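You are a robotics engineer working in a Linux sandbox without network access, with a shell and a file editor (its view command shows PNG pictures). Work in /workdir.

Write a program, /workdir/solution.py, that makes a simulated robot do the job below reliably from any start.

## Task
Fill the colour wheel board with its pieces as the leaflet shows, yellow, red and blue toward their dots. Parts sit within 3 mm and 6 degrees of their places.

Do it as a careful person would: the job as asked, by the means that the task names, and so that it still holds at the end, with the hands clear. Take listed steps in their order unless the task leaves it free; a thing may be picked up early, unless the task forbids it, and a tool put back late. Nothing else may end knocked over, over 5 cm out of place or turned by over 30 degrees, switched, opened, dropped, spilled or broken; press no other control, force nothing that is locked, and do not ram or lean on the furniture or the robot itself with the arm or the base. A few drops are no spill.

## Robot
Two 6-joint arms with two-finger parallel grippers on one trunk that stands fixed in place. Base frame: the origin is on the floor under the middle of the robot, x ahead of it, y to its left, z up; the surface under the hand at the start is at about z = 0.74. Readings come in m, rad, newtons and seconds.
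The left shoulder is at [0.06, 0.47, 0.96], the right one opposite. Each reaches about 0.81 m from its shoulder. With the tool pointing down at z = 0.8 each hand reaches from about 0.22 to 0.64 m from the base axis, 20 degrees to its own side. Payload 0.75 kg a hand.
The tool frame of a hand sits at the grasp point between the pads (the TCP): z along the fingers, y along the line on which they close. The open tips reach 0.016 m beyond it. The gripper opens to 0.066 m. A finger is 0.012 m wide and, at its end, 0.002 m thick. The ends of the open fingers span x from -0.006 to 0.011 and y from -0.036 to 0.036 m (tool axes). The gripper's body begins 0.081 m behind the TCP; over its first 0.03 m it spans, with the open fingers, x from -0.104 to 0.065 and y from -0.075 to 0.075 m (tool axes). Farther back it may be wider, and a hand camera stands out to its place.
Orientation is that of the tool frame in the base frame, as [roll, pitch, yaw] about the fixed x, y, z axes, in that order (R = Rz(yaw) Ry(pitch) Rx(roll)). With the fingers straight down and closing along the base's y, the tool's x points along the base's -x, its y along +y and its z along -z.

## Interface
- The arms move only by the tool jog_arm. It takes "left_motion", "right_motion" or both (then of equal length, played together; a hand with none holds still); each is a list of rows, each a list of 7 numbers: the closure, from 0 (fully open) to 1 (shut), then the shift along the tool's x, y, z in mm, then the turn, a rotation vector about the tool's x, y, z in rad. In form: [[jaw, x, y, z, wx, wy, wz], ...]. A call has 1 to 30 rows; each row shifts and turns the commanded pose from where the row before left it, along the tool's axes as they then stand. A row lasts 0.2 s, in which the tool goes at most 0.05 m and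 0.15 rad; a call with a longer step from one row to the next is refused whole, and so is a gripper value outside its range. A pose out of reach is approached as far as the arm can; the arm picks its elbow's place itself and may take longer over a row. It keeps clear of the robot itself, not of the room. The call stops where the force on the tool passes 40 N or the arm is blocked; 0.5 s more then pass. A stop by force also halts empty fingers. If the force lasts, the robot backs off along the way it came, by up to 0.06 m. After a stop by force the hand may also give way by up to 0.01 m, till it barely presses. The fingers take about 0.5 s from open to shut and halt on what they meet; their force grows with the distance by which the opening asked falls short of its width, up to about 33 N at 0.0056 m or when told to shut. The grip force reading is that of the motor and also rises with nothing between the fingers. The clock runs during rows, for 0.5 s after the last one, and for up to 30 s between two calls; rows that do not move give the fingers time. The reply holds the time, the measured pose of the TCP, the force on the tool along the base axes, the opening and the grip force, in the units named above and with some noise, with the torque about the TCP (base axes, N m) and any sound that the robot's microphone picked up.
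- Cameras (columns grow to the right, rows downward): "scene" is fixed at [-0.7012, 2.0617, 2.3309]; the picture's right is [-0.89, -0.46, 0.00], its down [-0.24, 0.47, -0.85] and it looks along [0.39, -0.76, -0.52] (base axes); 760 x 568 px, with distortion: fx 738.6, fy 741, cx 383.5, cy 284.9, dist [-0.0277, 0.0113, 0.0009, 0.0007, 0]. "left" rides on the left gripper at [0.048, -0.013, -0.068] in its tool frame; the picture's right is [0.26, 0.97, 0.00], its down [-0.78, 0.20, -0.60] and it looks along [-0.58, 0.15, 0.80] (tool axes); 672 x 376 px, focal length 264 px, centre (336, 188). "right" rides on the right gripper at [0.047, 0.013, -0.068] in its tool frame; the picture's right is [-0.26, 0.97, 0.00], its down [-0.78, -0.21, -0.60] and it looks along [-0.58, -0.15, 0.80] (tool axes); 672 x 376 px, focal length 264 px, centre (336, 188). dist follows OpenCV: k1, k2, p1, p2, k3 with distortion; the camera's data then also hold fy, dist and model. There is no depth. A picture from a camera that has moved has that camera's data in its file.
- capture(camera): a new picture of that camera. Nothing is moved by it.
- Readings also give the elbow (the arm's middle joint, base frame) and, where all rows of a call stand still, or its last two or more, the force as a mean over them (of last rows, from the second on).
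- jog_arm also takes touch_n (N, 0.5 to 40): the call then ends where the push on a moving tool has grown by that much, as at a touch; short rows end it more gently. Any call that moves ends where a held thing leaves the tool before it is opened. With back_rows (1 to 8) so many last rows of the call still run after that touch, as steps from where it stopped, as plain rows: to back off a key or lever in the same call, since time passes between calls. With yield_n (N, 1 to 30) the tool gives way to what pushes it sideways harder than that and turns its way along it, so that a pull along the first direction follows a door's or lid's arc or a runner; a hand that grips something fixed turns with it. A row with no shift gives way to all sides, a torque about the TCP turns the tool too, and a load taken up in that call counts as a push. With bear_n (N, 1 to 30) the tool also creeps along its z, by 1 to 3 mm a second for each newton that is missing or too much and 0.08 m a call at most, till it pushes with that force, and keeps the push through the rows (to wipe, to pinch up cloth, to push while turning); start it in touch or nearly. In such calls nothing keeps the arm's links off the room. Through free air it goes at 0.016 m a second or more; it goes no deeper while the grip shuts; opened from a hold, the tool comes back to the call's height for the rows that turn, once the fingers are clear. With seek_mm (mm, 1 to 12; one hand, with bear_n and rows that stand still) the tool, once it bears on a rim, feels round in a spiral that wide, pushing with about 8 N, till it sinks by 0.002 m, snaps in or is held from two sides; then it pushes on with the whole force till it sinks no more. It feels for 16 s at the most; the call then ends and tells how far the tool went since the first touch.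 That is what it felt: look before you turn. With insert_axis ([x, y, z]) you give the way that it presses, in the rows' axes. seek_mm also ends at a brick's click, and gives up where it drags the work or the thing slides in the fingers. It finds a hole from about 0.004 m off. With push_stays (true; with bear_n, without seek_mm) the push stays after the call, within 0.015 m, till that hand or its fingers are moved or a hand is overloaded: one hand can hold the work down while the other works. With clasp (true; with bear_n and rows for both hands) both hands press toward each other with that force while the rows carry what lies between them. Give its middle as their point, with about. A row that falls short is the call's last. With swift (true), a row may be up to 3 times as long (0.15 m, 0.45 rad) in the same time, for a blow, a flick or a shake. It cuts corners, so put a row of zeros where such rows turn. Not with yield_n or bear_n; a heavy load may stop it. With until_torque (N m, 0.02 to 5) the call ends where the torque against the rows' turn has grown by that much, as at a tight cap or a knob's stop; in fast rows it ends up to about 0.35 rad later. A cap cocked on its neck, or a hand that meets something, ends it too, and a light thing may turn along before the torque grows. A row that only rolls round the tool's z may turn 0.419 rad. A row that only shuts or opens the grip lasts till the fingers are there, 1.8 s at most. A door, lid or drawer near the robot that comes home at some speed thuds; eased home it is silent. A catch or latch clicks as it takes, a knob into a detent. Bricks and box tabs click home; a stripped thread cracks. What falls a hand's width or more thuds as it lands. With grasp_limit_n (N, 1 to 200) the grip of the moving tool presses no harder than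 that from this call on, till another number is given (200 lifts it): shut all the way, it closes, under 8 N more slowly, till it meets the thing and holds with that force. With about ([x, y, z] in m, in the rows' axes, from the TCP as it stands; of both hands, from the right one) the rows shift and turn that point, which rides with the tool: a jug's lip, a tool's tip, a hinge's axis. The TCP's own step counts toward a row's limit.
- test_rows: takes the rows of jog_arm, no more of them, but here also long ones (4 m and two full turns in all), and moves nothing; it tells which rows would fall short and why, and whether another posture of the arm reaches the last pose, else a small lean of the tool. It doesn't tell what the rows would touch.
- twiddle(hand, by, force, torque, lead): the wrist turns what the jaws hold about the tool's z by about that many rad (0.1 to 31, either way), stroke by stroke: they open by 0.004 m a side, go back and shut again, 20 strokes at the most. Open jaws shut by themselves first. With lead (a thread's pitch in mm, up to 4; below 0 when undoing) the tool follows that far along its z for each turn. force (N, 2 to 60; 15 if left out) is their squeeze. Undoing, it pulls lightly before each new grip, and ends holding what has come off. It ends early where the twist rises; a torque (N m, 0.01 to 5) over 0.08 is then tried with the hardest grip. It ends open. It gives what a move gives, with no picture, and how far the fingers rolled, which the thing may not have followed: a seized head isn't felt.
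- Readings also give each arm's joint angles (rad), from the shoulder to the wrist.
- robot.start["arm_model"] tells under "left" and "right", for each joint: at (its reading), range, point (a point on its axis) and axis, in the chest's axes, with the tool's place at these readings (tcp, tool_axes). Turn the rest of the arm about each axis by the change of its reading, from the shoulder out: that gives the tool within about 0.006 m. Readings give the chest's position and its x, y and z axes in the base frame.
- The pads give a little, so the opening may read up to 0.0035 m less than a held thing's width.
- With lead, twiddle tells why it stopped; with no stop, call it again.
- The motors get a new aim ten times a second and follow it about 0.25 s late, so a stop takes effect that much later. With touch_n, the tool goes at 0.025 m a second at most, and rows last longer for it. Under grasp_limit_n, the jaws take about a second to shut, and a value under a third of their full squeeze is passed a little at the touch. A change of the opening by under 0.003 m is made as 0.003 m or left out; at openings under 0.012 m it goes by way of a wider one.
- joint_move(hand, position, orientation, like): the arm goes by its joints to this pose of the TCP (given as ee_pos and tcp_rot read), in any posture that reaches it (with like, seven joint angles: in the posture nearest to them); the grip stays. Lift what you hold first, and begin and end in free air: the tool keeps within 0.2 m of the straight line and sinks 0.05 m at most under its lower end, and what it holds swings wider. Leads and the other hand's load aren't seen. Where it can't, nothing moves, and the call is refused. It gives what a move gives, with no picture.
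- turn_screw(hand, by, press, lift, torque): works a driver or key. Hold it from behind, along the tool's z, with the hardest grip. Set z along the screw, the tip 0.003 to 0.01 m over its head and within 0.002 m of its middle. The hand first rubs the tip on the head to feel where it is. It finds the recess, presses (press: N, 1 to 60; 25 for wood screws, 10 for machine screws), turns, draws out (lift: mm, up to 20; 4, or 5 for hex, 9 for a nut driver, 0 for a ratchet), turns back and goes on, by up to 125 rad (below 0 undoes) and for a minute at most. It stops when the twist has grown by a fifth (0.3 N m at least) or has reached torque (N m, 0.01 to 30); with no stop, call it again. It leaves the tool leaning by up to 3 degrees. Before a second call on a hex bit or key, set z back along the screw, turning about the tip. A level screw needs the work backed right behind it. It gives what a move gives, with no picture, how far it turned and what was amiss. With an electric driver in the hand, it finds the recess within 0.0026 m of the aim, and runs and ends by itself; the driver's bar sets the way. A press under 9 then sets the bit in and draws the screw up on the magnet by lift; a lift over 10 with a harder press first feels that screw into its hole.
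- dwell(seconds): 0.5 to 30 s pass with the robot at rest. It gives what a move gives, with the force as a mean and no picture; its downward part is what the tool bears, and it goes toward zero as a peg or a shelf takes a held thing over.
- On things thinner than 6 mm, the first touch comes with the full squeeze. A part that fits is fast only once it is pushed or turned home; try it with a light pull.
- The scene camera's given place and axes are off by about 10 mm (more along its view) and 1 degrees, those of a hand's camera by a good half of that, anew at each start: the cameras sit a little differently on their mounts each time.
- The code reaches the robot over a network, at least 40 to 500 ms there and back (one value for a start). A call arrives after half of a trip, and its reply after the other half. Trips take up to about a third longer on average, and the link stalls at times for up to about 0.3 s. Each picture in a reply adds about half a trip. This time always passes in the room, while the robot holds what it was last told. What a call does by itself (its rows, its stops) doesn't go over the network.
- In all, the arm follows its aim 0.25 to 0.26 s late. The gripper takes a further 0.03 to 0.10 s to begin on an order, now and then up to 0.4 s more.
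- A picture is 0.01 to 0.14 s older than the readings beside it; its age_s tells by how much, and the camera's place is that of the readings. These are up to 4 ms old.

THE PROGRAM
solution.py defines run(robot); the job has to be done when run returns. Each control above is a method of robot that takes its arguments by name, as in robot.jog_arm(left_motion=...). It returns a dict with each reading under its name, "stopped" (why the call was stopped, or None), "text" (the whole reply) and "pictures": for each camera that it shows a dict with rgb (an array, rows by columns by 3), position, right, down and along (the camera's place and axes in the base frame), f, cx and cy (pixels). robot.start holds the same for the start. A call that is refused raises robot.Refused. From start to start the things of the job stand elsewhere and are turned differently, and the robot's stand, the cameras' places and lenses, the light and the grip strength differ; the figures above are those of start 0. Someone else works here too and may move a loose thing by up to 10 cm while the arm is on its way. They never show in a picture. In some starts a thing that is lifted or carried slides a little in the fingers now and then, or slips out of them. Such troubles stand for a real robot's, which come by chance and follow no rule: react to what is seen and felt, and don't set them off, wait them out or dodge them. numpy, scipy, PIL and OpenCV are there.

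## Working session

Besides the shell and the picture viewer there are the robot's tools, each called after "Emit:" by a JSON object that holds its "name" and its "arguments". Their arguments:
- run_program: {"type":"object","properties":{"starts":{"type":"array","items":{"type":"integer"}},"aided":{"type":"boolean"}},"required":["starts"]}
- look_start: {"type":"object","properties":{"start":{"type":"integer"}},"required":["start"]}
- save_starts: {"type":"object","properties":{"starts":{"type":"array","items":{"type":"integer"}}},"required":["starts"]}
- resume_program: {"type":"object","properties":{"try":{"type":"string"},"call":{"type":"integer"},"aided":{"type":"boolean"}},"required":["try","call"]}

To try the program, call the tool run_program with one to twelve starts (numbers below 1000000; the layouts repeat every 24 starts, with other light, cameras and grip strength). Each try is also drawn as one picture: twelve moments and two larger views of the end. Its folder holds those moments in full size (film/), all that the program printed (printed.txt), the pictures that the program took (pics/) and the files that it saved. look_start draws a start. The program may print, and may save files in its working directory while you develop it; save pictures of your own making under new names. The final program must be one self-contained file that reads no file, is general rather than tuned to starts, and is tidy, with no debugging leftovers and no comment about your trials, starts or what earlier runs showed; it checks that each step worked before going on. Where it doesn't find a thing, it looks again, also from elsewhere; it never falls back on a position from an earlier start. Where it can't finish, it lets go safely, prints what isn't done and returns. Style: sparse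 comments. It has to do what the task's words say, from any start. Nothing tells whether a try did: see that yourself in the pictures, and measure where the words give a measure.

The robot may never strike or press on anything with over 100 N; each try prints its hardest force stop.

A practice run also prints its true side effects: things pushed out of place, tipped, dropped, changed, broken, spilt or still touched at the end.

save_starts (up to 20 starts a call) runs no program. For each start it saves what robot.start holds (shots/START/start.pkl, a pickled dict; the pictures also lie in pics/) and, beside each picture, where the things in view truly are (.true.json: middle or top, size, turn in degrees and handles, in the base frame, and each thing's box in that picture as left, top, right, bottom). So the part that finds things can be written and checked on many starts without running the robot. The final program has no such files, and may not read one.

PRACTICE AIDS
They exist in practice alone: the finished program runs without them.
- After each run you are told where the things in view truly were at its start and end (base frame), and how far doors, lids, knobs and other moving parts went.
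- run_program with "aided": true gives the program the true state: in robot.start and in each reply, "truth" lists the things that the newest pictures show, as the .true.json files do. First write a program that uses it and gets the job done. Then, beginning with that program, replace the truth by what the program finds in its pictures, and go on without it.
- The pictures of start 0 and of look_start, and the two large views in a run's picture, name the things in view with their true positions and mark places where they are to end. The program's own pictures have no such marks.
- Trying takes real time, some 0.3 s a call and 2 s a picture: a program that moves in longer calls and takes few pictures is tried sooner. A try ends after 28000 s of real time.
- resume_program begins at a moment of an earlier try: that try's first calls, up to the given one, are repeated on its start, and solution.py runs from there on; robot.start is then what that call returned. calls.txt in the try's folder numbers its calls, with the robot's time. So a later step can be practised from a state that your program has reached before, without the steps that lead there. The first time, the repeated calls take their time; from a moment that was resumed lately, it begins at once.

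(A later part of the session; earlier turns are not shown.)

View /workdir/v/b.png

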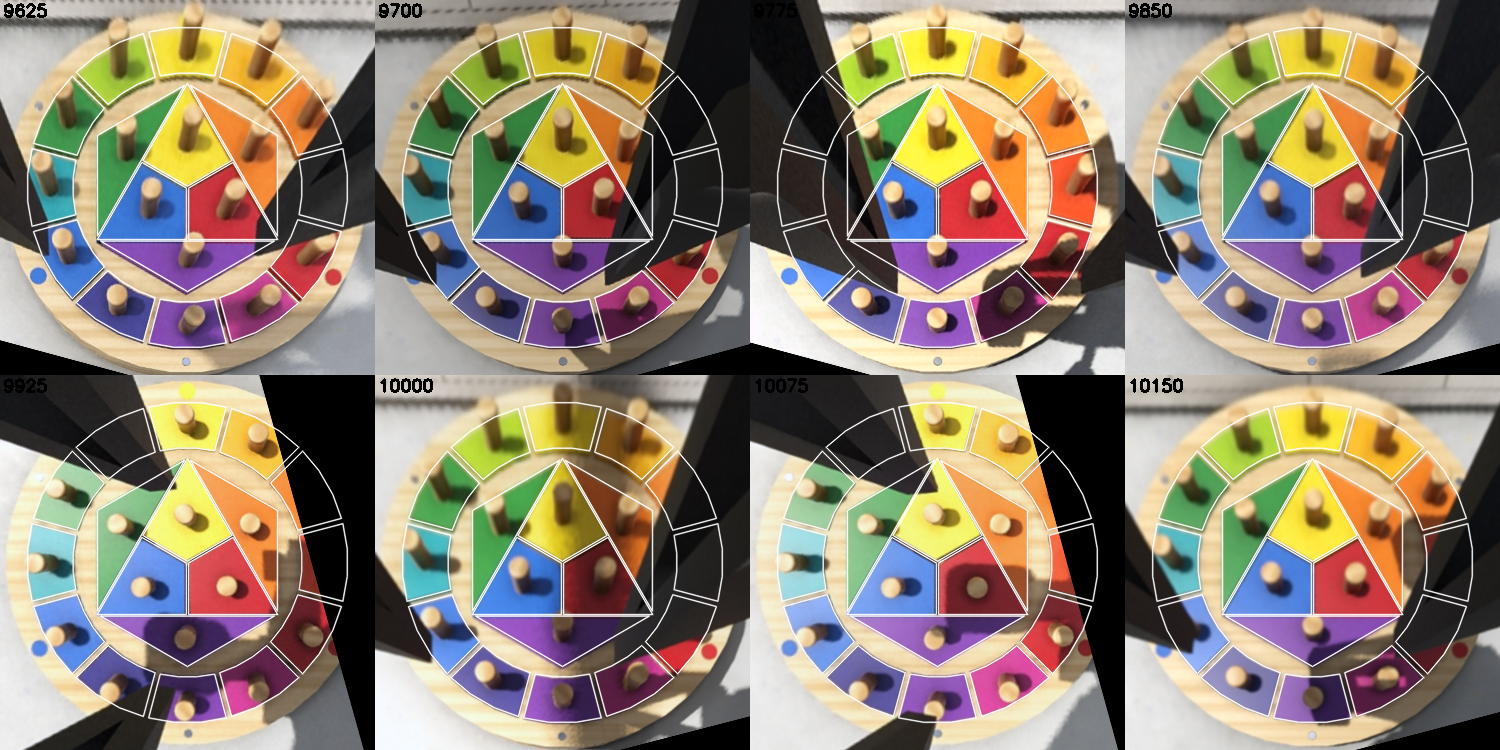

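View /workdir/v/a.png

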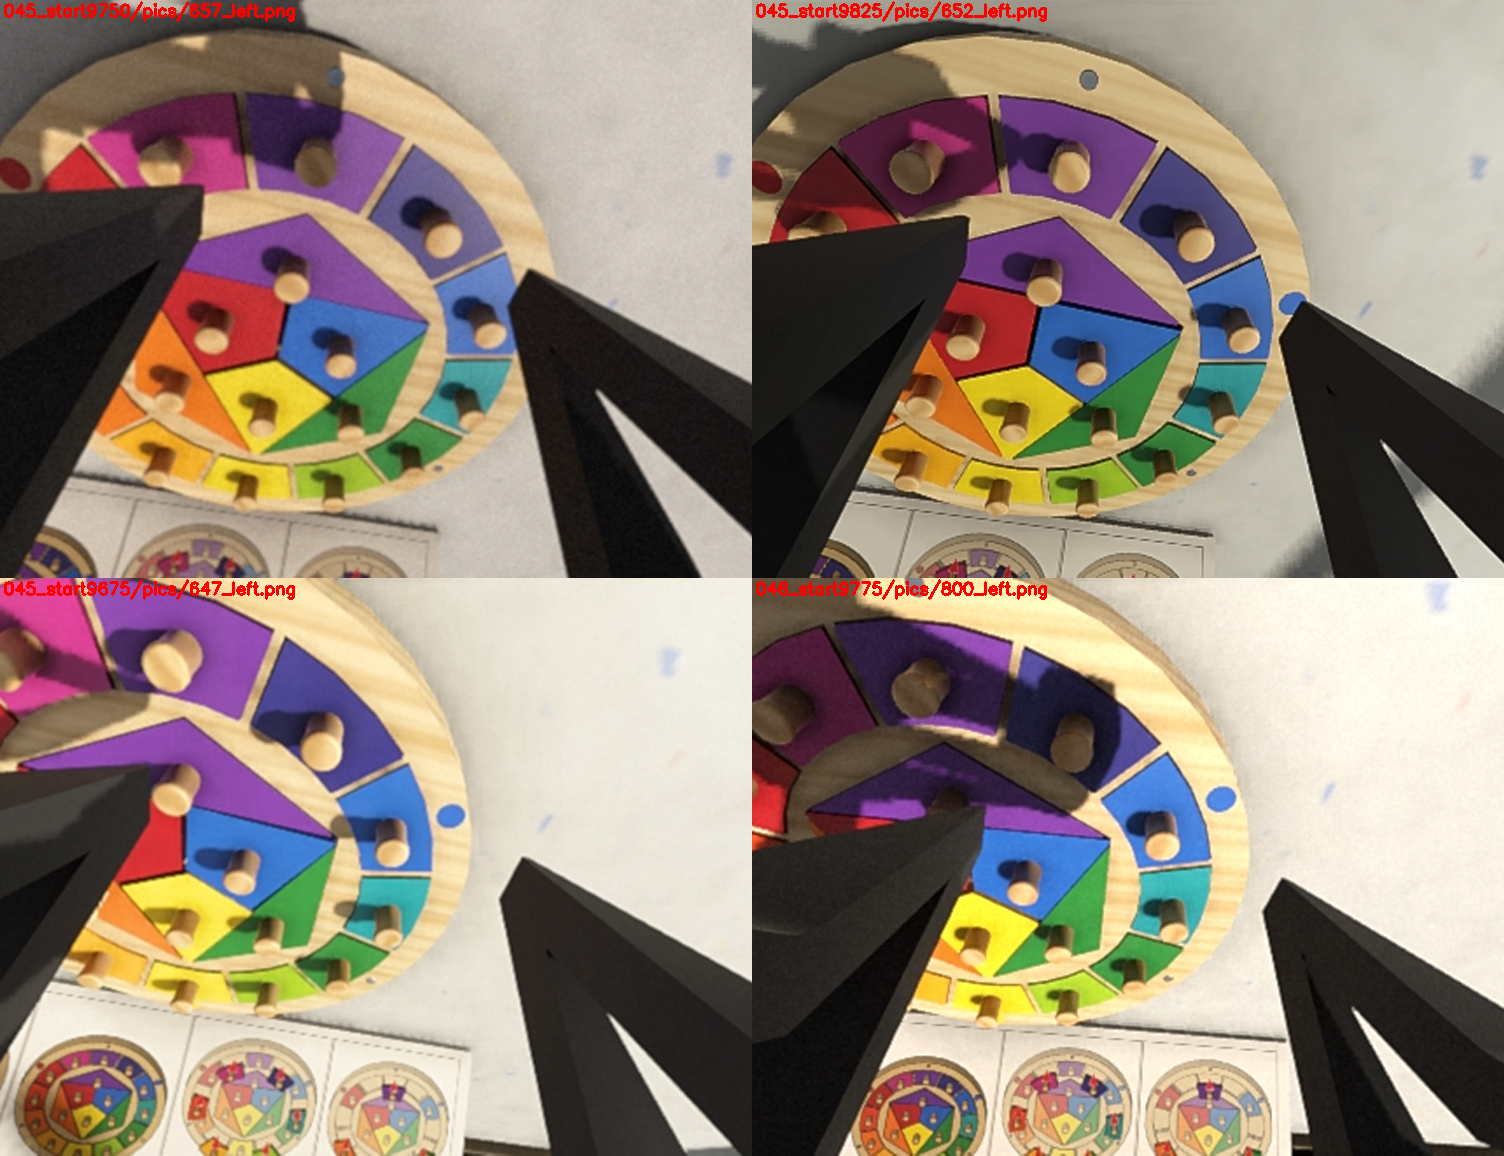

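Emit:
{"name": "run_program", "arguments": {"starts": [9650,9725,9800,9875,9950,10025,10100,10175]}}

```text
start 9650: the program ran to its end; ended at 1115 s after 565 calls; force stops 0; side effects: none; picture: runs/047_start9650/film.png
truly, at the start (base frame, m): yellow segment middle [0.575, 0.141, 0.752], turned 6.0 degrees; amber segment middle [0.387, 0.31, 0.753], turned 22.0 degrees; orange segment middle [0.608, 0.252, 0.752], turned 15.0 degrees; vermilion segment middle [0.355, -0.063, 0.753], turned -88.0 degrees; red segment middle [0.426, -0.289, 0.752], turned 62.0 degrees; magenta segment middle [0.575, -0.146, 0.753], turned 130.0 degrees; violet segment middle [0.42, -0.401, 0.752], turned -149.0 degrees; indigo segment middle [0.471, 0.185, 0.753], turned 113.0 degrees; blue segment middle [0.691, -0.268, 0.752], turned 175.0 degrees; turquoise segment middle [0.353, 0.422, 0.753], turned -99.0 degrees; green segment middle [0.346, -0.14, 0.752], turned 95.0 degrees; lime segment middle [0.365, 0.113, 0.753], turned 114.0 degrees; yellow kite middle [0.501, 0.306, 0.752], turned 94.0 degrees; red kite middle [0.652, 0.412, 0.752], turned 177.0 degrees; blue kite middle [0.442, 0.402, 0.752], turned 180.0 degrees; orange triangle middle [0.656, -0.389, 0.752], turned -80.0 degrees
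truly, at the end (base frame, m): yellow segment middle [0.588, 0.0, 0.768], turned -90.0 degrees; amber segment middle [0.576, -0.046, 0.769], turned -120.0 degrees; orange segment middle [0.541, -0.081, 0.768], turned -150.0 degrees; vermilion segment middle [0.495, -0.093, 0.769], turned 180.0 degrees; red segment middle [0.448, -0.08, 0.768], turned 150.0 degrees; magenta segment middle [0.415, -0.047, 0.769], turned 120.0 degrees; violet segment middle [0.402, 0.0, 0.768], turned 90.0 degrees; indigo segment middle [0.415, 0.047, 0.769], turned 60.0 degrees; blue segment middle [0.448, 0.081, 0.768], turned 30.0 degrees; turquoise segment middle [0.495, 0.093, 0.769], turned 0.0 degrees; green segment middle [0.542, 0.08, 0.768], turned -30.0 degrees; lime segment middle [0.576, 0.047, 0.769], turned -60.0 degrees; yellow kite middle [0.531, 0.002, 0.768], turned -90.0 degrees; red kite middle [0.477, -0.032, 0.768], turned 150.0 degrees; blue kite middle [0.477, 0.031, 0.768], turned 30.0 degrees; orange triangle middle [0.522, -0.047, 0.768], turned -150.0 degrees
Green triangle: it does not sit in the fingers as it did.
All 18 pieces lie in their places.

start 9725: the program ran to its end; ended at 1331 s after 620 calls; force stops 0; side effects: none; picture: runs/047_start9725/film.png
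truly, at the start (base frame, m): yellow segment middle [0.598, 0.248, 0.752], turned 176.0 degrees; amber segment middle [0.368, 0.437, 0.753], turned -31.0 degrees; orange segment middle [0.458, 0.271, 0.752], turned 24.0 degrees; vermilion segment middle [0.387, -0.199, 0.753], turned 4.0 degrees; red segment middle [0.451, -0.291, 0.752], turned 44.0 degrees; magenta segment middle [0.336, -0.099, 0.753], turned 93.0 degrees; violet segment middle [0.418, -0.397, 0.752], turned -88.0 degrees; indigo segment middle [0.434, 0.339, 0.753], turned -180.0 degrees; blue segment middle [0.346, 0.02, 0.752], turned -175.0 degrees; turquoise segment middle [0.545, 0.352, 0.753], turned -140.0 degrees; green segment middle [0.41, -0.101, 0.752], turned 175.0 degrees; lime segment middle [0.346, 0.261, 0.753], turned 147.0 degrees; yellow kite middle [0.735, 0.282, 0.752], turned -44.0 degrees; red kite middle [0.532, 0.458, 0.752], turned 37.0 degrees; blue kite middle [0.37, 0.167, 0.752], turned -35.0 degrees; orange triangle middle [0.603, -0.357, 0.752], turned -14.0 degrees
truly, at the end (base frame, m): yellow segment middle [0.588, 0.049, 0.768], turned -90.0 degrees; amber segment middle [0.576, 0.003, 0.769], turned -120.0 degrees; orange segment middle [0.541, -0.031, 0.768], turned -150.0 degrees; vermilion segment middle [0.495, -0.043, 0.769], turned -179.0 degrees; red segment middle [0.448, -0.03, 0.768], turned 150.0 degrees; magenta segment middle [0.414, 0.003, 0.769], turned 119.0 degrees; violet segment middle [0.402, 0.049, 0.768], turned 90.0 degrees; indigo segment middle [0.415, 0.097, 0.769], turned 60.0 degrees; blue segment middle [0.448, 0.13, 0.768], turned 30.0 degrees; turquoise segment middle [0.495, 0.143, 0.769], turned 0.0 degrees; green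 segment middle [0.541, 0.13, 0.768], turned -30.0 degrees; lime segment middle [0.575, 0.097, 0.769], turned -60.0 degrees; yellow kite middle [0.531, 0.05, 0.768], turned -90.0 degrees; red kite middle [0.476, 0.019, 0.768], turned 150.0 degrees; blue kite middle [0.477, 0.081, 0.768], turned 30.0 degrees; orange triangle middle [0.522, 0.003, 0.768], turned -150.0 degrees
Green triangle: it does not lie as it should in its pocket.
Turquoise segment: it does not sit in the fingers as it did.
All 18 pieces lie in their places.

start 9800: the program ran to its end; ended at 1169 s after 596 calls; force stops 0; side effects: none; picture: runs/047_start9800/film.png
truly, at the start (base frame, m): yellow segment middle [0.34, 0.224, 0.752], turned 73.0 degrees; amber segment middle [0.362, 0.32, 0.753], turned 35.0 degrees; orange segment middle [0.321, 0.141, 0.752], turned 33.0 degrees; vermilion segment middle [0.321, -0.39, 0.753], turned -155.0 degrees; red segment middle [0.304, -0.024, 0.752], turned 144.0 degrees; magenta segment middle [0.299, -0.134, 0.753], turned 93.0 degrees; violet segment middle [0.369, -0.304, 0.752], turned -42.0 degrees; indigo segment middle [0.475, 0.488, 0.753], turned -49.0 degrees; blue segment middle [0.528, -0.133, 0.752], turned 165.0 degrees; turquoise segment middle [0.351, 0.448, 0.753], turned -3.0 degrees; green segment middle [0.463, -0.36, 0.752], turned 19.0 degrees; lime segment middle [0.434, 0.367, 0.753], turned -74.0 degrees; yellow kite middle [0.538, 0.333, 0.752], turned -163.0 degrees; red kite middle [0.662, 0.376, 0.752], turned 117.0 degrees; blue kite middle [0.465, 0.22, 0.752], turned -1.0 degrees; orange triangle middle [0.593, -0.37, 0.752], turned -132.0 degrees
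truly, at the end (base frame, m): yellow segment middle [0.538, 0.05, 0.768], turned -90.0 degrees; amber segment middle [0.525, 0.003, 0.769], turned -120.0 degrees; orange segment middle [0.492, -0.03, 0.768], turned -150.0 degrees; vermilion segment middle [0.445, -0.043, 0.769], turned 180.0 degrees; red segment middle [0.398, -0.031, 0.768], turned 150.0 degrees; magenta segment middle [0.365, 0.003, 0.769], turned 120.0 degrees; violet segment middle [0.352, 0.05, 0.768], turned 90.0 degrees; indigo segment middle [0.364, 0.096, 0.769], turned 60.0 degrees; blue segment middle [0.399, 0.131, 0.768], turned 30.0 degrees; turquoise segment middle [0.445, 0.143, 0.769], turned 0.0 degrees; green segment middle [0.492, 0.13, 0.768], turned -30.0 degrees; lime segment middle [0.525, 0.097, 0.769], turned -60.0 degrees; yellow kite middle [0.482, 0.051, 0.768], turned -90.0 degrees; red kite middle [0.429, 0.019, 0.768], turned 150.0 degrees; blue kite middle [0.426, 0.081, 0.768], turned 31.0 degrees; orange triangle middle [0.472, 0.003, 0.768], turned -150.0 degrees
Amber segment: it does not lie as it should in its pocket.
All 18 pieces lie in their places.

start 9875: the program ran to its end; ended at 1040 s after 607 calls; force stops 0; side effects: none; picture: runs/047_start9875/film.png
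truly, at the start (base frame, m): yellow segment middle [0.367, 0.154, 0.752], turned -16.0 degrees; amber segment middle [0.371, 0.073, 0.753], turned -13.0 degrees; orange segment middle [0.534, 0.326, 0.752], turned -119.0 degrees; vermilion segment middle [0.388, -0.276, 0.753], turned -176.0 degrees; red segment middle [0.407, -0.558, 0.752], turned 171.0 degrees; magenta segment middle [0.395, -0.174, 0.753], turned 29.0 degrees; violet segment middle [0.449, -0.384, 0.752], turned 45.0 degrees; indigo segment middle [0.667, 0.382, 0.753], turned 152.0 degrees; blue segment middle [0.57, -0.179, 0.752], turned -129.0 degrees; turquoise segment middle [0.365, 0.249, 0.753], turned 111.0 degrees; green segment middle [0.345, -0.396, 0.752], turned 163.0 degrees; lime segment middle [0.421, 0.398, 0.753], turned 19.0 degrees; yellow kite middle [0.509, 0.246, 0.752], turned -92.0 degrees; red kite middle [0.644, 0.281, 0.752], turned 5.0 degrees; blue kite middle [0.503, 0.108, 0.752], turned -83.0 degrees; orange triangle middle [0.545, -0.543, 0.752], turned 75.0 degrees
truly, at the end (base frame, m): yellow segment middle [0.588, -0.05, 0.768], turned -90.0 degrees; amber segment middle [0.575, -0.097, 0.769], turned -120.0 degrees; orange segment middle [0.542, -0.13, 0.768], turned -150.0 degrees; vermilion segment middle [0.495, -0.143, 0.769], turned 180.0 degrees; red segment middle [0.448, -0.13, 0.768], turned 150.0 degrees; magenta segment middle [0.414, -0.097, 0.769], turned 120.0 degrees; violet segment middle [0.402, -0.05, 0.768], turned 90.0 degrees; indigo segment middle [0.415, -0.003, 0.769], turned 60.0 degrees; blue segment middle [0.449, 0.03, 0.768], turned 30.0 degrees; turquoise segment middle [0.495, 0.043, 0.769], turned 0.0 degrees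; green segment middle [0.542, 0.03, 0.768], turned -30.0 degrees; lime segment middle [0.575, -0.003, 0.769], turned -60.0 degrees; yellow kite middle [0.531, -0.05, 0.768], turned -90.0 degrees; red kite middle [0.477, -0.081, 0.768], turned 150.0 degrees; blue kite middle [0.476, -0.018, 0.768], turned 30.0 degrees; orange triangle middle [0.522, -0.097, 0.768], turned -150.0 degrees
Red segment: it does not lie as it should in its pocket.
Amber segment: it does not sit in the fingers as it did.
All 18 pieces lie in their places.

start 9950: the program ran to its end; ended at 1026 s after 603 calls; force stops 0; side effects: none; picture: runs/047_start9950/film.png
truly, at the start (base frame, m): yellow segment middle [0.387, 0.449, 0.752], turned -158.0 degrees; amber segment middle [0.392, 0.193, 0.753], turned 20.0 degrees; orange segment middle [0.428, 0.371, 0.752], turned -126.0 degrees; vermilion segment middle [0.45, -0.125, 0.753], turned -84.0 degrees; red segment middle [0.586, -0.491, 0.752], turned -122.0 degrees; magenta segment middle [0.555, -0.195, 0.753], turned 67.0 degrees; violet segment middle [0.454, -0.38, 0.752], turned 91.0 degrees; indigo segment middle [0.401, 0.271, 0.753], turned 175.0 degrees; blue segment middle [0.448, -0.228, 0.752], turned -40.0 degrees; turquoise segment middle [0.502, 0.409, 0.753], turned 178.0 degrees; green segment middle [0.39, -0.383, 0.752], turned 45.0 degrees; lime segment middle [0.422, 0.128, 0.753], turned 162.0 degrees; yellow kite middle [0.665, 0.273, 0.752], turned -108.0 degrees; red kite middle [0.608, 0.433, 0.752], turned 84.0 degrees; blue kite middle [0.483, 0.211, 0.752], turned 84.0 degrees; orange triangle middle [0.698, -0.416, 0.752], turned 161.0 degrees
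truly, at the end (base frame, m): yellow segment middle [0.638, 0.0, 0.768], turned -90.0 degrees; amber segment middle [0.626, -0.047, 0.769], turned -120.0 degrees; orange segment middle [0.592, -0.081, 0.768], turned -150.0 degrees; vermilion segment middle [0.545, -0.093, 0.769], turned -180.0 degrees; red segment middle [0.498, -0.081, 0.768], turned 150.0 degrees; magenta segment middle [0.464, -0.046, 0.769], turned 120.0 degrees; violet segment middle [0.452, 0.0, 0.768], turned 90.0 degrees; indigo segment middle [0.465, 0.047, 0.769], turned 60.0 degrees; blue segment middle [0.499, 0.081, 0.768], turned 30.0 degrees; turquoise segment middle [0.545, 0.093, 0.769], turned 0.0 degrees; green segment middle [0.592, 0.08, 0.768], turned -30.0 degrees; lime segment middle [0.626, 0.046, 0.769], turned -60.0 degrees; yellow kite middle [0.581, -0.001, 0.768], turned -90.0 degrees; red kite middle [0.527, -0.032, 0.768], turned 150.0 degrees; blue kite middle [0.527, 0.032, 0.768], turned 30.0 degrees; orange triangle middle [0.572, -0.047, 0.768], turned -150.0 degrees
Blue kite: it does not lie as it did.
Magenta segment: it does not lie as it should in its pocket.
All 18 pieces lie in their places.

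start 10025: the program ran to its end; ended at 1074 s after 626 calls; force stops 0; side effects: none; picture: runs/047_start10025/film.png
truly, at the start (base frame, m): yellow segment middle [0.372, 0.272, 0.752], turned -62.0 degrees; amber segment middle [0.285, 0.294, 0.753], turned 47.0 degrees; orange segment middle [0.379, 0.461, 0.752], turned 155.0 degrees; vermilion segment middle [0.286, -0.13, 0.753], turned 94.0 degrees; red segment middle [0.558, -0.385, 0.752], turned 92.0 degrees; magenta segment middle [0.336, -0.016, 0.753], turned 16.0 degrees; violet segment middle [0.332, -0.285, 0.752], turned -178.0 degrees; indigo segment middle [0.283, 0.129, 0.753], turned -97.0 degrees; blue segment middle [0.36, -0.132, 0.752], turned 79.0 degrees; turquoise segment middle [0.299, 0.49, 0.753], turned -113.0 degrees; green segment middle [0.312, -0.368, 0.752], turned -55.0 degrees; lime segment middle [0.507, 0.398, 0.753], turned -170.0 degrees; yellow kite middle [0.41, 0.37, 0.752], turned -61.0 degrees; red kite middle [0.556, 0.489, 0.752], turned -153.0 degrees; blue kite middle [0.519, 0.275, 0.752], turned -125.0 degrees; orange triangle middle [0.458, -0.275, 0.752], turned -14.0 degrees
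truly, at the end (base frame, m): yellow segment middle [0.538, 0.1, 0.768], turned -90.0 degrees; amber segment middle [0.525, 0.053, 0.769], turned -120.0 degrees; orange segment middle [0.492, 0.02, 0.768], turned -150.0 degrees; vermilion segment middle [0.445, 0.007, 0.769], turned -179.0 degrees; red segment middle [0.399, 0.019, 0.768], turned 149.0 degrees; magenta segment middle [0.365, 0.053, 0.769], turned 120.0 degrees; violet segment middle [0.352, 0.1, 0.768], turned 90.0 degrees; indigo segment middle [0.365, 0.146, 0.769], turned 60.0 degrees; blue segment middle [0.399, 0.18, 0.768], turned 30.0 degrees; turquoise segment middle [0.445, 0.193, 0.769], turned 0.0 degrees; green segment middle [0.492, 0.181, 0.768], turned -30.0 degrees; lime segment middle [0.526, 0.146, 0.769], turned -60.0 degrees; yellow kite middle [0.482, 0.1, 0.768], turned -89.0 degrees; red kite middle [0.427, 0.068, 0.768], turned 150.0 degrees; blue kite middle [0.427, 0.132, 0.768], turned 30.0 degrees; orange triangle middle [0.472, 0.053, 0.768], turned -150.0 degrees
Green segment: it does not lie as it should in its pocket.
Orange segment: it does not lie as it should in its pocket.
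Amber segment: it does not lie as it should in its pocket.
All 18 pieces lie in their places.

start 10100: the program ran to its end; ended at 994 s after 544 calls; force stops 0; side effects: none; picture: runs/047_start10100/film.png
truly, at the start (base frame, m): yellow segment middle [0.494, 0.322, 0.752], turned 114.0 degrees; amber segment middle [0.314, 0.209, 0.753], turned 99.0 degrees; orange segment middle [0.416, 0.15, 0.752], turned -58.0 degrees; vermilion segment middle [0.372, -0.394, 0.753], turned -36.0 degrees; red segment middle [0.551, -0.157, 0.752], turned -104.0 degrees; magenta segment middle [0.374, -0.257, 0.753], turned 69.0 degrees; violet segment middle [0.29, -0.453, 0.752], turned -13.0 degrees; indigo segment middle [0.314, 0.343, 0.753], turned -139.0 degrees; blue segment middle [0.309, -0.091, 0.752], turned 162.0 degrees; turquoise segment middle [0.408, 0.248, 0.753], turned -164.0 degrees; green segment middle [0.457, -0.34, 0.752], turned 87.0 degrees; lime segment middle [0.303, 0.13, 0.753], turned 73.0 degrees; yellow kite middle [0.625, 0.287, 0.752], turned 72.0 degrees; red kite middle [0.41, 0.43, 0.752], turned -105.0 degrees; blue kite middle [0.524, 0.18, 0.752], turned -25.0 degrees; orange triangle middle [0.471, -0.441, 0.752], turned -49.0 degrees
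truly, at the end (base frame, m): yellow segment middle [0.538, 0.0, 0.768], turned -90.0 degrees; amber segment middle [0.526, -0.046, 0.769], turned -120.0 degrees; orange segment middle [0.492, -0.081, 0.768], turned -150.0 degrees; vermilion segment middle [0.445, -0.093, 0.769], turned -180.0 degrees; red segment middle [0.398, -0.081, 0.768], turned 150.0 degrees; magenta segment middle [0.364, -0.047, 0.769], turned 120.0 degrees; violet segment middle [0.352, 0.0, 0.768], turned 90.0 degrees; indigo segment middle [0.365, 0.047, 0.769], turned 60.0 degrees; blue segment middle [0.398, 0.08, 0.768], turned 30.0 degrees; turquoise segment middle [0.445, 0.093, 0.769], turned 0.0 degrees; green segment middle [0.492, 0.08, 0.768], turned -30.0 degrees; lime segment middle [0.526, 0.046, 0.769], turned -60.0 degrees; yellow kite middle [0.48, 0.0, 0.768], turned -90.0 degrees; red kite middle [0.427, -0.032, 0.768], turned 150.0 degrees; blue kite middle [0.427, 0.032, 0.768], turned 30.0 degrees; orange triangle middle [0.473, -0.047, 0.768], turned -150.0 degrees
Violet triangle: it is not where it was.
All 18 pieces lie in their places.

start 10175: the program ran to its end; ended at 986 s after 595 calls; force stops 0; side effects: none; picture: runs/047_start10175/film.png
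truly, at the start (base frame, m): yellow segment middle [0.361, 0.023, 0.752], turned -38.0 degrees; amber segment middle [0.36, 0.098, 0.753], turned 98.0 degrees; orange segment middle [0.304, 0.324, 0.752], turned 85.0 degrees; vermilion segment middle [0.526, -0.373, 0.753], turned 171.0 degrees; red segment middle [0.288, -0.214, 0.752], turned 101.0 degrees; magenta segment middle [0.395, -0.373, 0.753], turned 83.0 degrees; violet segment middle [0.333, -0.557, 0.752], turned -174.0 degrees; indigo segment middle [0.699, 0.196, 0.753], turned 34.0 degrees; blue segment middle [0.287, -0.297, 0.752], turned -177.0 degrees; turquoise segment middle [0.41, 0.196, 0.753], turned -5.0 degrees; green segment middle [0.383, -0.24, 0.752], turned -161.0 degrees; lime segment middle [0.302, 0.249, 0.753], turned 130.0 degrees; yellow kite middle [0.5, 0.172, 0.752], turned 50.0 degrees; red kite middle [0.493, 0.304, 0.752], turned 3.0 degrees; blue kite middle [0.291, -0.084, 0.752], turned -65.0 degrees; orange triangle middle [0.519, -0.505, 0.752], turned 123.0 degrees
truly, at the end (base frame, m): yellow segment middle [0.538, -0.1, 0.768], turned -90.0 degrees; amber segment middle [0.526, -0.146, 0.769], turned -120.0 degrees; orange segment middle [0.492, -0.18, 0.768], turned -150.0 degrees; vermilion segment middle [0.445, -0.193, 0.769], turned 180.0 degrees; red segment middle [0.398, -0.18, 0.768], turned 150.0 degrees; magenta segment middle [0.365, -0.146, 0.769], turned 120.0 degrees; violet segment middle [0.352, -0.1, 0.768], turned 90.0 degrees; indigo segment middle [0.364, -0.054, 0.769], turned 60.0 degrees; blue segment middle [0.399, -0.019, 0.768], turned 30.0 degrees; turquoise segment middle [0.445, -0.007, 0.769], turned 0.0 degrees; green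 segment middle [0.491, -0.019, 0.768], turned -30.0 degrees; lime segment middle [0.525, -0.053, 0.769], turned -60.0 degrees; yellow kite middle [0.482, -0.1, 0.768], turned -90.0 degrees; red kite middle [0.426, -0.132, 0.768], turned 150.0 degrees; blue kite middle [0.427, -0.069, 0.768], turned 30.0 degrees; orange triangle middle [0.472, -0.147, 0.768], turned -150.0 degrees
Orange triangle: it does not sit in the fingers as it did.
All 18 pieces lie in their places.
```

```bash
cd /workdir && wc solution.py && grep -nE '#|"""' solution.py | cut -c1-150 | head -150; grep -nE 'open\(|imread|imwrite|pickle|json|truth' solution.py | head
```

```text
 1750 11312 87282 solution.py
1:"""Fill the colour wheel board with its 18 pieces, in the leaflet's order."""
17:# The board's frame lies in its top face, x toward the yellow dot.
22:# A piece's frame lies in its top face, z along the knob, x away from the board's middle.
32:# Clockwise from the yellow dot, 30 degrees apart, with the hue of each paint.
121:    """Pose of a piece in its pocket, in the board's frame."""
127:# ---------------------------------------------------------------- pictures
156:    """1 where a colour is that paint in any light, 0 where it is not."""
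162:    """The colour that a camera gives to white, from this share of the palest pixels."""
169:    """A hand camera's picture, white-balanced, with the arm's readings beside it."""
218:        """Mask of what the gripper does not hide."""
230:    """Points on an object's edges, with their directions, outward sides and how they show in a picture."""
260:        # Where the picture is burnt out, a missing edge says little.
273:    """Where the paint ends, whatever shadow lies beyond; or, if inner, where it only changes its shade."""
291:    """An object's pose in the camera's frame, found by drawing its edges onto those in the picture."""
318:    """Where the camera really sits on the hand, from the open fingers, which stay put in its pictures."""
339:# ---------------------------------------------------------------- pieces
342:    """How far inside a piece's outline these points lie."""
364:    """Edges of a piece, of whose sides so much shows."""
366:    # Light thrown back by the wood tints the sides.
383:    """Colours on a piece's top face, and how near each is to burning out at 255."""
399:    """A hue as a complex number, the longer the surer. Burnt out, amber and lime both look yellow."""
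403:    # Warm paints look redder in the shade.
413:    """Degrees between a tint and a colour, less what an unsure tint may be off."""
424:    """A piece in one picture. score tells how well its outline fits, weight how far it is to be trusted."""
443:    """Best kind, shift and turn of a piece in a map of likeness seen from above, 2 mm to a cell."""
467:    """Pieces that lie flat with their top at this height, within half (x, y) of middle."""
512:    """1 on that paint, -1 off it, 0 where the picture does not tell."""
518:    """How well a piece at each of these poses covers its paint."""
527:    """A piece that may lie any way near one of the guesses; the rows of spread are the twists that are likely."""
539:    """The piece in the fingers; guess is its pose in the tool's frame."""
557:    """The piece near this place as if flat in its pocket, as if lying any way, and how much more speaks for the first."""
567:    # A level triangle can only be held up by the walls on its outer side.
570:    # In the hexagon its neighbours hide a piece's sides, so a slight rise is weak evidence.
576:# ---------------------------------------------------------------- board
598:    """Edges of the board near this pose: its rim, its empty pockets and the tops of the placed pieces."""
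619:    """Fit of the empty board, whose place in the camera's frame is known only roughly."""
643:# ---------------------------------------------------------------- arms
651:# A joint sags under the arm's weight and sticks short of its aim; SPRING is its stiffness in N m per rad.
654:# Force readings that are more than the joints' friction, in N.
657:# How far an arm may differ from its model: joint zeros, sag, turn and shift of the camera, place of the shoulder.
663:    """Tool pose from the shoulder, and the tool's speed and spin for each joint."""
697:    """The aim at which the joints come to rest at q when they get there with this heading."""
707:    """A step did not work; the job looks again and goes on from what it sees."""
711:    """One arm: q is what its motors read, aim what they are told, tool(q) where the hand truly is."""
747:        """Aim the motors afresh at where the arm is, as rows only shift the aim."""
759:        """Send these aims, one to a row, or to several where one would be too long."""
776:            # A row that falls short ends the call as a stop does.
783:        """What the aim has beyond sag and friction."""
787:        """Aims that lead the joints along this path of readings."""
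796:        """Go along legs of (tool poses, longest row in m), slowing down at the end."""
810:        """Go to a pose close by, keeping whatever the aim pushes with."""
819:        """How far the fingertips are from the goal, along and about the base's axes."""
828:        """A short move by those joints that do it most surely, ending with this extra force on the fingertips."""
853:        """Take back whatever the aim pushes with."""
861:# ---------------------------------------------------------------- the scene
864:    """The board or a piece at one place, with records of the pictures that show it there."""
876:    """The fit's pose, moved along the line of sight to this height and laid flat."""
890:    """Adjust the arms' errors and the things' places till all pictures agree."""
922:    """Middle of the wood-coloured disc that these pictures show within the hands' reach."""
939:    """Turn of the board's frame, in sixths, that brings the yellow, red and blue dots to their places."""
952:    """The pieces that these sightings show, each with its paint, its tint and the weight of its evidence."""
963:        # From afar a kite may pass for a segment.
978:    """Give these names to the pieces whose shapes and tints suit them best."""
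985:    """The heights of what stands on the table and the robot's own stand, widened by a margin."""
1013:    """The leaflet leans back over its base; its frame lies in the middle of its foot line, x toward the back."""
1019:        """Till the leaflet is located, a wide strip behind the board counts as taken up by it."""
1032:        """Place the leaflet by its eight printed wheels. False if these pictures do not show them."""
1051:# ---------------------------------------------------------------- planning
1067:# Tool poses in a piece's frame that pinch its knob; the more the hand leans, the higher it takes it.
1070:# A piece goes in toe first: tipped, short of its place, and deep enough to be led there by the pocket's walls.
1082:# At the edge of an arm's reach it is let go while its heel is still a little above the floor.
1087:    """Points over a piece and this margin around it."""
1101:    """Cost of tool poses: near 0 where they are easy, over 20 where tight, over 100 where out of reach or blocked."""
1109:    """Cost of each grasp on a piece at this pose, with the way to it and from it."""
1120:    """Cost of each grasp for putting a piece into this pocket."""
1141:    """Tool poses from start to goal, as low and level as the joints and the obstacles allow."""
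1164:    """Tool pose from which the camera sees the target above the fingers, from about that far and that side."""
1172:# ---------------------------------------------------------------- the job
1183:    """A piece is loose (its pose known), lost, in a hand or placed (its pose in the board's frame known)."""
1196:    # Moving about
1206:        """Go up, across and down to the goal, with the other arm out of the way."""
1236:    # Finding things
1253:        """Find the board, the leaflet and the pieces, and learn from them where the hands truly are."""
1302:        """The board in a picture, if it can be made out."""
1318:        """Note where a piece lies that may be tilted, or on the board."""
1324:        """Degrees between what is seen and the piece that goes by this name, whose own colour may be unsure too."""
1328:        """Add a close look at the colour of the piece in work. If it is another colour, deal the names anew."""
1342:        """Take note of the pieces that a picture shows in new places on the table."""
1357:        """Look for a piece's paint wherever no other piece accounts for it."""
1378:        """Look for a lost piece where it was last, on the board, and then all over the table."""
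1394:    # Planning
1397:        """Places among the pieces where one more has room, each with the turns at which it has."""
1406:        """For each grasp, the least cost of getting the piece home, and where to lay it down first."""
1420:        """Arm, grasp and goal for a piece's next move: its pocket (None), or a free spot on the way there."""
1422:        # After a setback another grasp is preferred.
1436:    # Handling
1439:        """A loose piece in a close picture: as it was known to lie, or shifted on the table, or any way."""
1463:        """Look at a piece closely, take it by its knob and lift it."""
1485:        # The fingers have drawn the knob into their middle and set it upright between them.
1494:        """See how the piece sits in the fingers; False if it has turned in them."""
1517:        """Bring the piece just over its pocket, by sight. Returns the pose that it is to end in."""
1533:        """Toe into the pocket, along it to its end, and down flat. True if the piece then lies on its floor."""
1542:            """How far the toe is beyond, beside and above its place."""
1572:        # The hexagon has play, so its pieces are set straight just above its floor.
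1601:        """Judge a placed piece by this fit of the board, and from more sides if in doubt. If it fails it is loose."""
1632:        """Look the whole board over from several sides."""
1662:        """Lay the held piece on the nearest free spot, as level as the hand can."""
1676:        """After a setback: see what the fingers still hold, and take the hand up out of the way."""
1688:        """Do the next thing that the job needs. False when nothing is left to do."""
1689:        # A piece that has used up its tries gets as many again after the others of its step.
1730:        """Let go of what is held, take the hands clear and tell what is not done."""
```

```bash
cd /workdir && OMP_NUM_THREADS=1 python dev/end.py 047_start9650 047_start9725 047_start9800 047_start9875 047_start9950 047_start10025 047_start10100 047_start10175; sed -n 1,126p solution.py
```

```text
9650 views 7 measured 18 worst mm 1.7 deg 0.7 hue 5 green [ 0.4 -0.2  0.3] violet [ 0.1 -0.   0.2] []
9725 views 8 measured 18 worst mm 1.7 deg 0.4 hue 5 green [ 1.3 -1.1  0.2] violet [0.1 0.1 0. ] []
9800 views 8 measured 18 worst mm 2.2 deg 1.3 hue 5 green [ 0.5 -1.2 -1.3] violet [ 0.1 -0.4 -0.1] []
9875 views 7 measured 18 worst mm 1.8 deg 1.2 hue 7 green [ 1.  -0.8  0.4] violet [0.2 0.  0.2] []
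9950 views 7 measured 18 worst mm 1.7 deg 1.0 hue 7 green [ 0.6 -0.8  0.3] violet [-0.1 -0.3  0.1] []
10025 views 8 measured 18 worst mm 1.8 deg 0.6 hue 6 green [ 1.3 -1.3 -0. ] violet [ 0.3 -0.3  0. ] []
10100 views 7 measured 18 worst mm 1.2 deg 0.6 hue 3 green [ 0.4 -0.4  0. ] violet [-0.4  0.4 -0.1] []
10175 views 8 measured 18 worst mm 1.3 deg 1.7 hue 5 green [0.5 0.4 0.3] violet [ 0.1  0.2 -0.1] []
"""Fill the colour wheel board with its 18 pieces, in the leaflet's order."""
import itertools
from collections import Counter

import cv2
import numpy as np
from numpy.linalg import norm
from scipy.optimize import linear_sum_assignment
from scipy.spatial.transform import Rotation

MM = 1e-3
DEG = np.pi / 180
UP = np.array([0., 0., 1.])

TABLE_Z, STAND_FRONT, STAND_TOP = .74, .2, .86

# The board's frame lies in its top face, x toward the yellow dot.
BOARD_H = 21.5 * MM
POCKET = 6 * MM
RIM_R, RING_OUT, RING_IN, WALL, HEXAGON_R, DOT_R = np.array([126.3, 110.2, 78.5, 1.6, 72.1, 119]) * MM

# A piece's frame lies in its top face, z along the knob, x away from the board's middle.
THICK, KNOB_R, KNOB_H = 9 * MM, 6.4 * MM, 16 * MM
PIECE_Z, BOARD_Z = TABLE_Z + THICK, TABLE_Z + BOARD_H
OUTLINE = {
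    'segment': np.array([(15.38, 9.5), (12.39, 26.55), (-17.58, 18.61), (-15.78, 6.29),
                         (-15.78, -6.29), (-17.58, -18.61), (12.39, -26.55), (15.38, -9.5)]) * MM,
    'kite': np.array([(41.1, 0), (-11.75, 30.5), (-29.35, 0), (-11.75, -30.5)]) * MM,
    'triangle': np.array([(23, 0), (-11.5, 59.5), (-11.5, -59.5)]) * MM}
SEAT_R = {'segment': 94 * MM, 'kite': 30.2 * MM, 'triangle': 48.2 * MM}

# Clockwise from the yellow dot, 30 degrees apart, with the hue of each paint.
HUE = {'yellow': 55, 'amber': 40, 'orange': 23.5, 'vermilion': 9, 'red': -3, 'magenta': -36,
       'violet': -86, 'indigo': -117, 'blue': -140, 'turquoise': -174, 'green': 129, 'lime': 75}
STEPS = [[(colour, kind) for colour in colours.split()] for kind, colours in (
    ('triangle', 'green violet orange'), ('kite', 'blue red yellow'), ('segment', 'blue red yellow'),
    ('segment', 'green violet orange'), ('segment', 'lime turquoise indigo magenta vermilion amber'))]
HEXAGON, ORDER = STEPS[0] + STEPS[1], sum(STEPS, [])


def turn(v):
    return Rotation.from_rotvec(np.asarray(v, float)).as_matrix()


def about(axis, angle):
    i, j = (axis + 1) % 3, (axis + 2) % 3
    out = np.zeros(np.shape(angle) + (3, 3))
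    out[..., axis, axis] = 1
    out[..., i, i] = out[..., j, j] = np.cos(angle)
    out[..., j, i], out[..., i, j] = np.sin(angle), -np.sin(angle)
    return out


def frame(rot=np.eye(3), pos=(0, 0, 0)):
    rot, pos = np.asarray(rot), np.asarray(pos)
    out = np.zeros(np.broadcast_shapes(rot.shape[:-2], pos.shape[:-1]) + (4, 4))
    out[..., :3, :3], out[..., :3, 3], out[..., 3, 3] = rot, pos, 1
    return out


def shift(x, y, z):
    return frame(pos=(x, y, z))


def flat(pos, yaw):
    return frame(about(2, yaw), pos)


def inv(t):
    rot = np.swapaxes(t[..., :3, :3], -1, -2)
    return frame(rot, -(rot @ t[..., :3, 3:])[..., 0])


def apply(t, points):
    return points @ np.swapaxes(t[..., :3, :3], -1, -2) + t[..., None, :3, 3]


def twist(x):
    return frame(turn(x[..., 3:]), x[..., :3])


def untwist(t):
    return np.concatenate([t[..., :3, 3], Rotation.from_matrix(t[..., :3, :3]).as_rotvec()], -1)


def yaw_of(t):
    return np.arctan2(t[..., 1, 0] - t[..., 0, 1], t[..., 0, 0] + t[..., 1, 1])


def lean_of(t):
    return np.arccos(np.clip(t[..., 2, 2], -1, 1))


def apart(a, b):
    return norm((a - b)[..., :2, 3], axis=-1)


def wrap(angle):
    return (angle + np.pi) % (2 * np.pi) - np.pi


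def lift(xy, z=0.):
    xy = np.asarray(xy, float)
    return np.concatenate([xy, np.full(xy.shape[:-1] + (1,), z)], -1)


def circle(angles):
    return np.stack([np.cos(angles), np.sin(angles)], -1)


def grid(*axes):
    return np.stack(np.meshgrid(*axes, indexing='ij'), -1).reshape(-1, len(axes))


def span(half, step):
    n = int(round(half / step))
    return np.arange(-n, n + 1) * step


def seat(name):
    """Pose of a piece in its pocket, in the board's frame."""
    colour, kind = name
    angle = -30 * DEG * list(HUE).index(colour)
    return flat(lift(SEAT_R[kind] * circle(angle), THICK - POCKET), angle)
```

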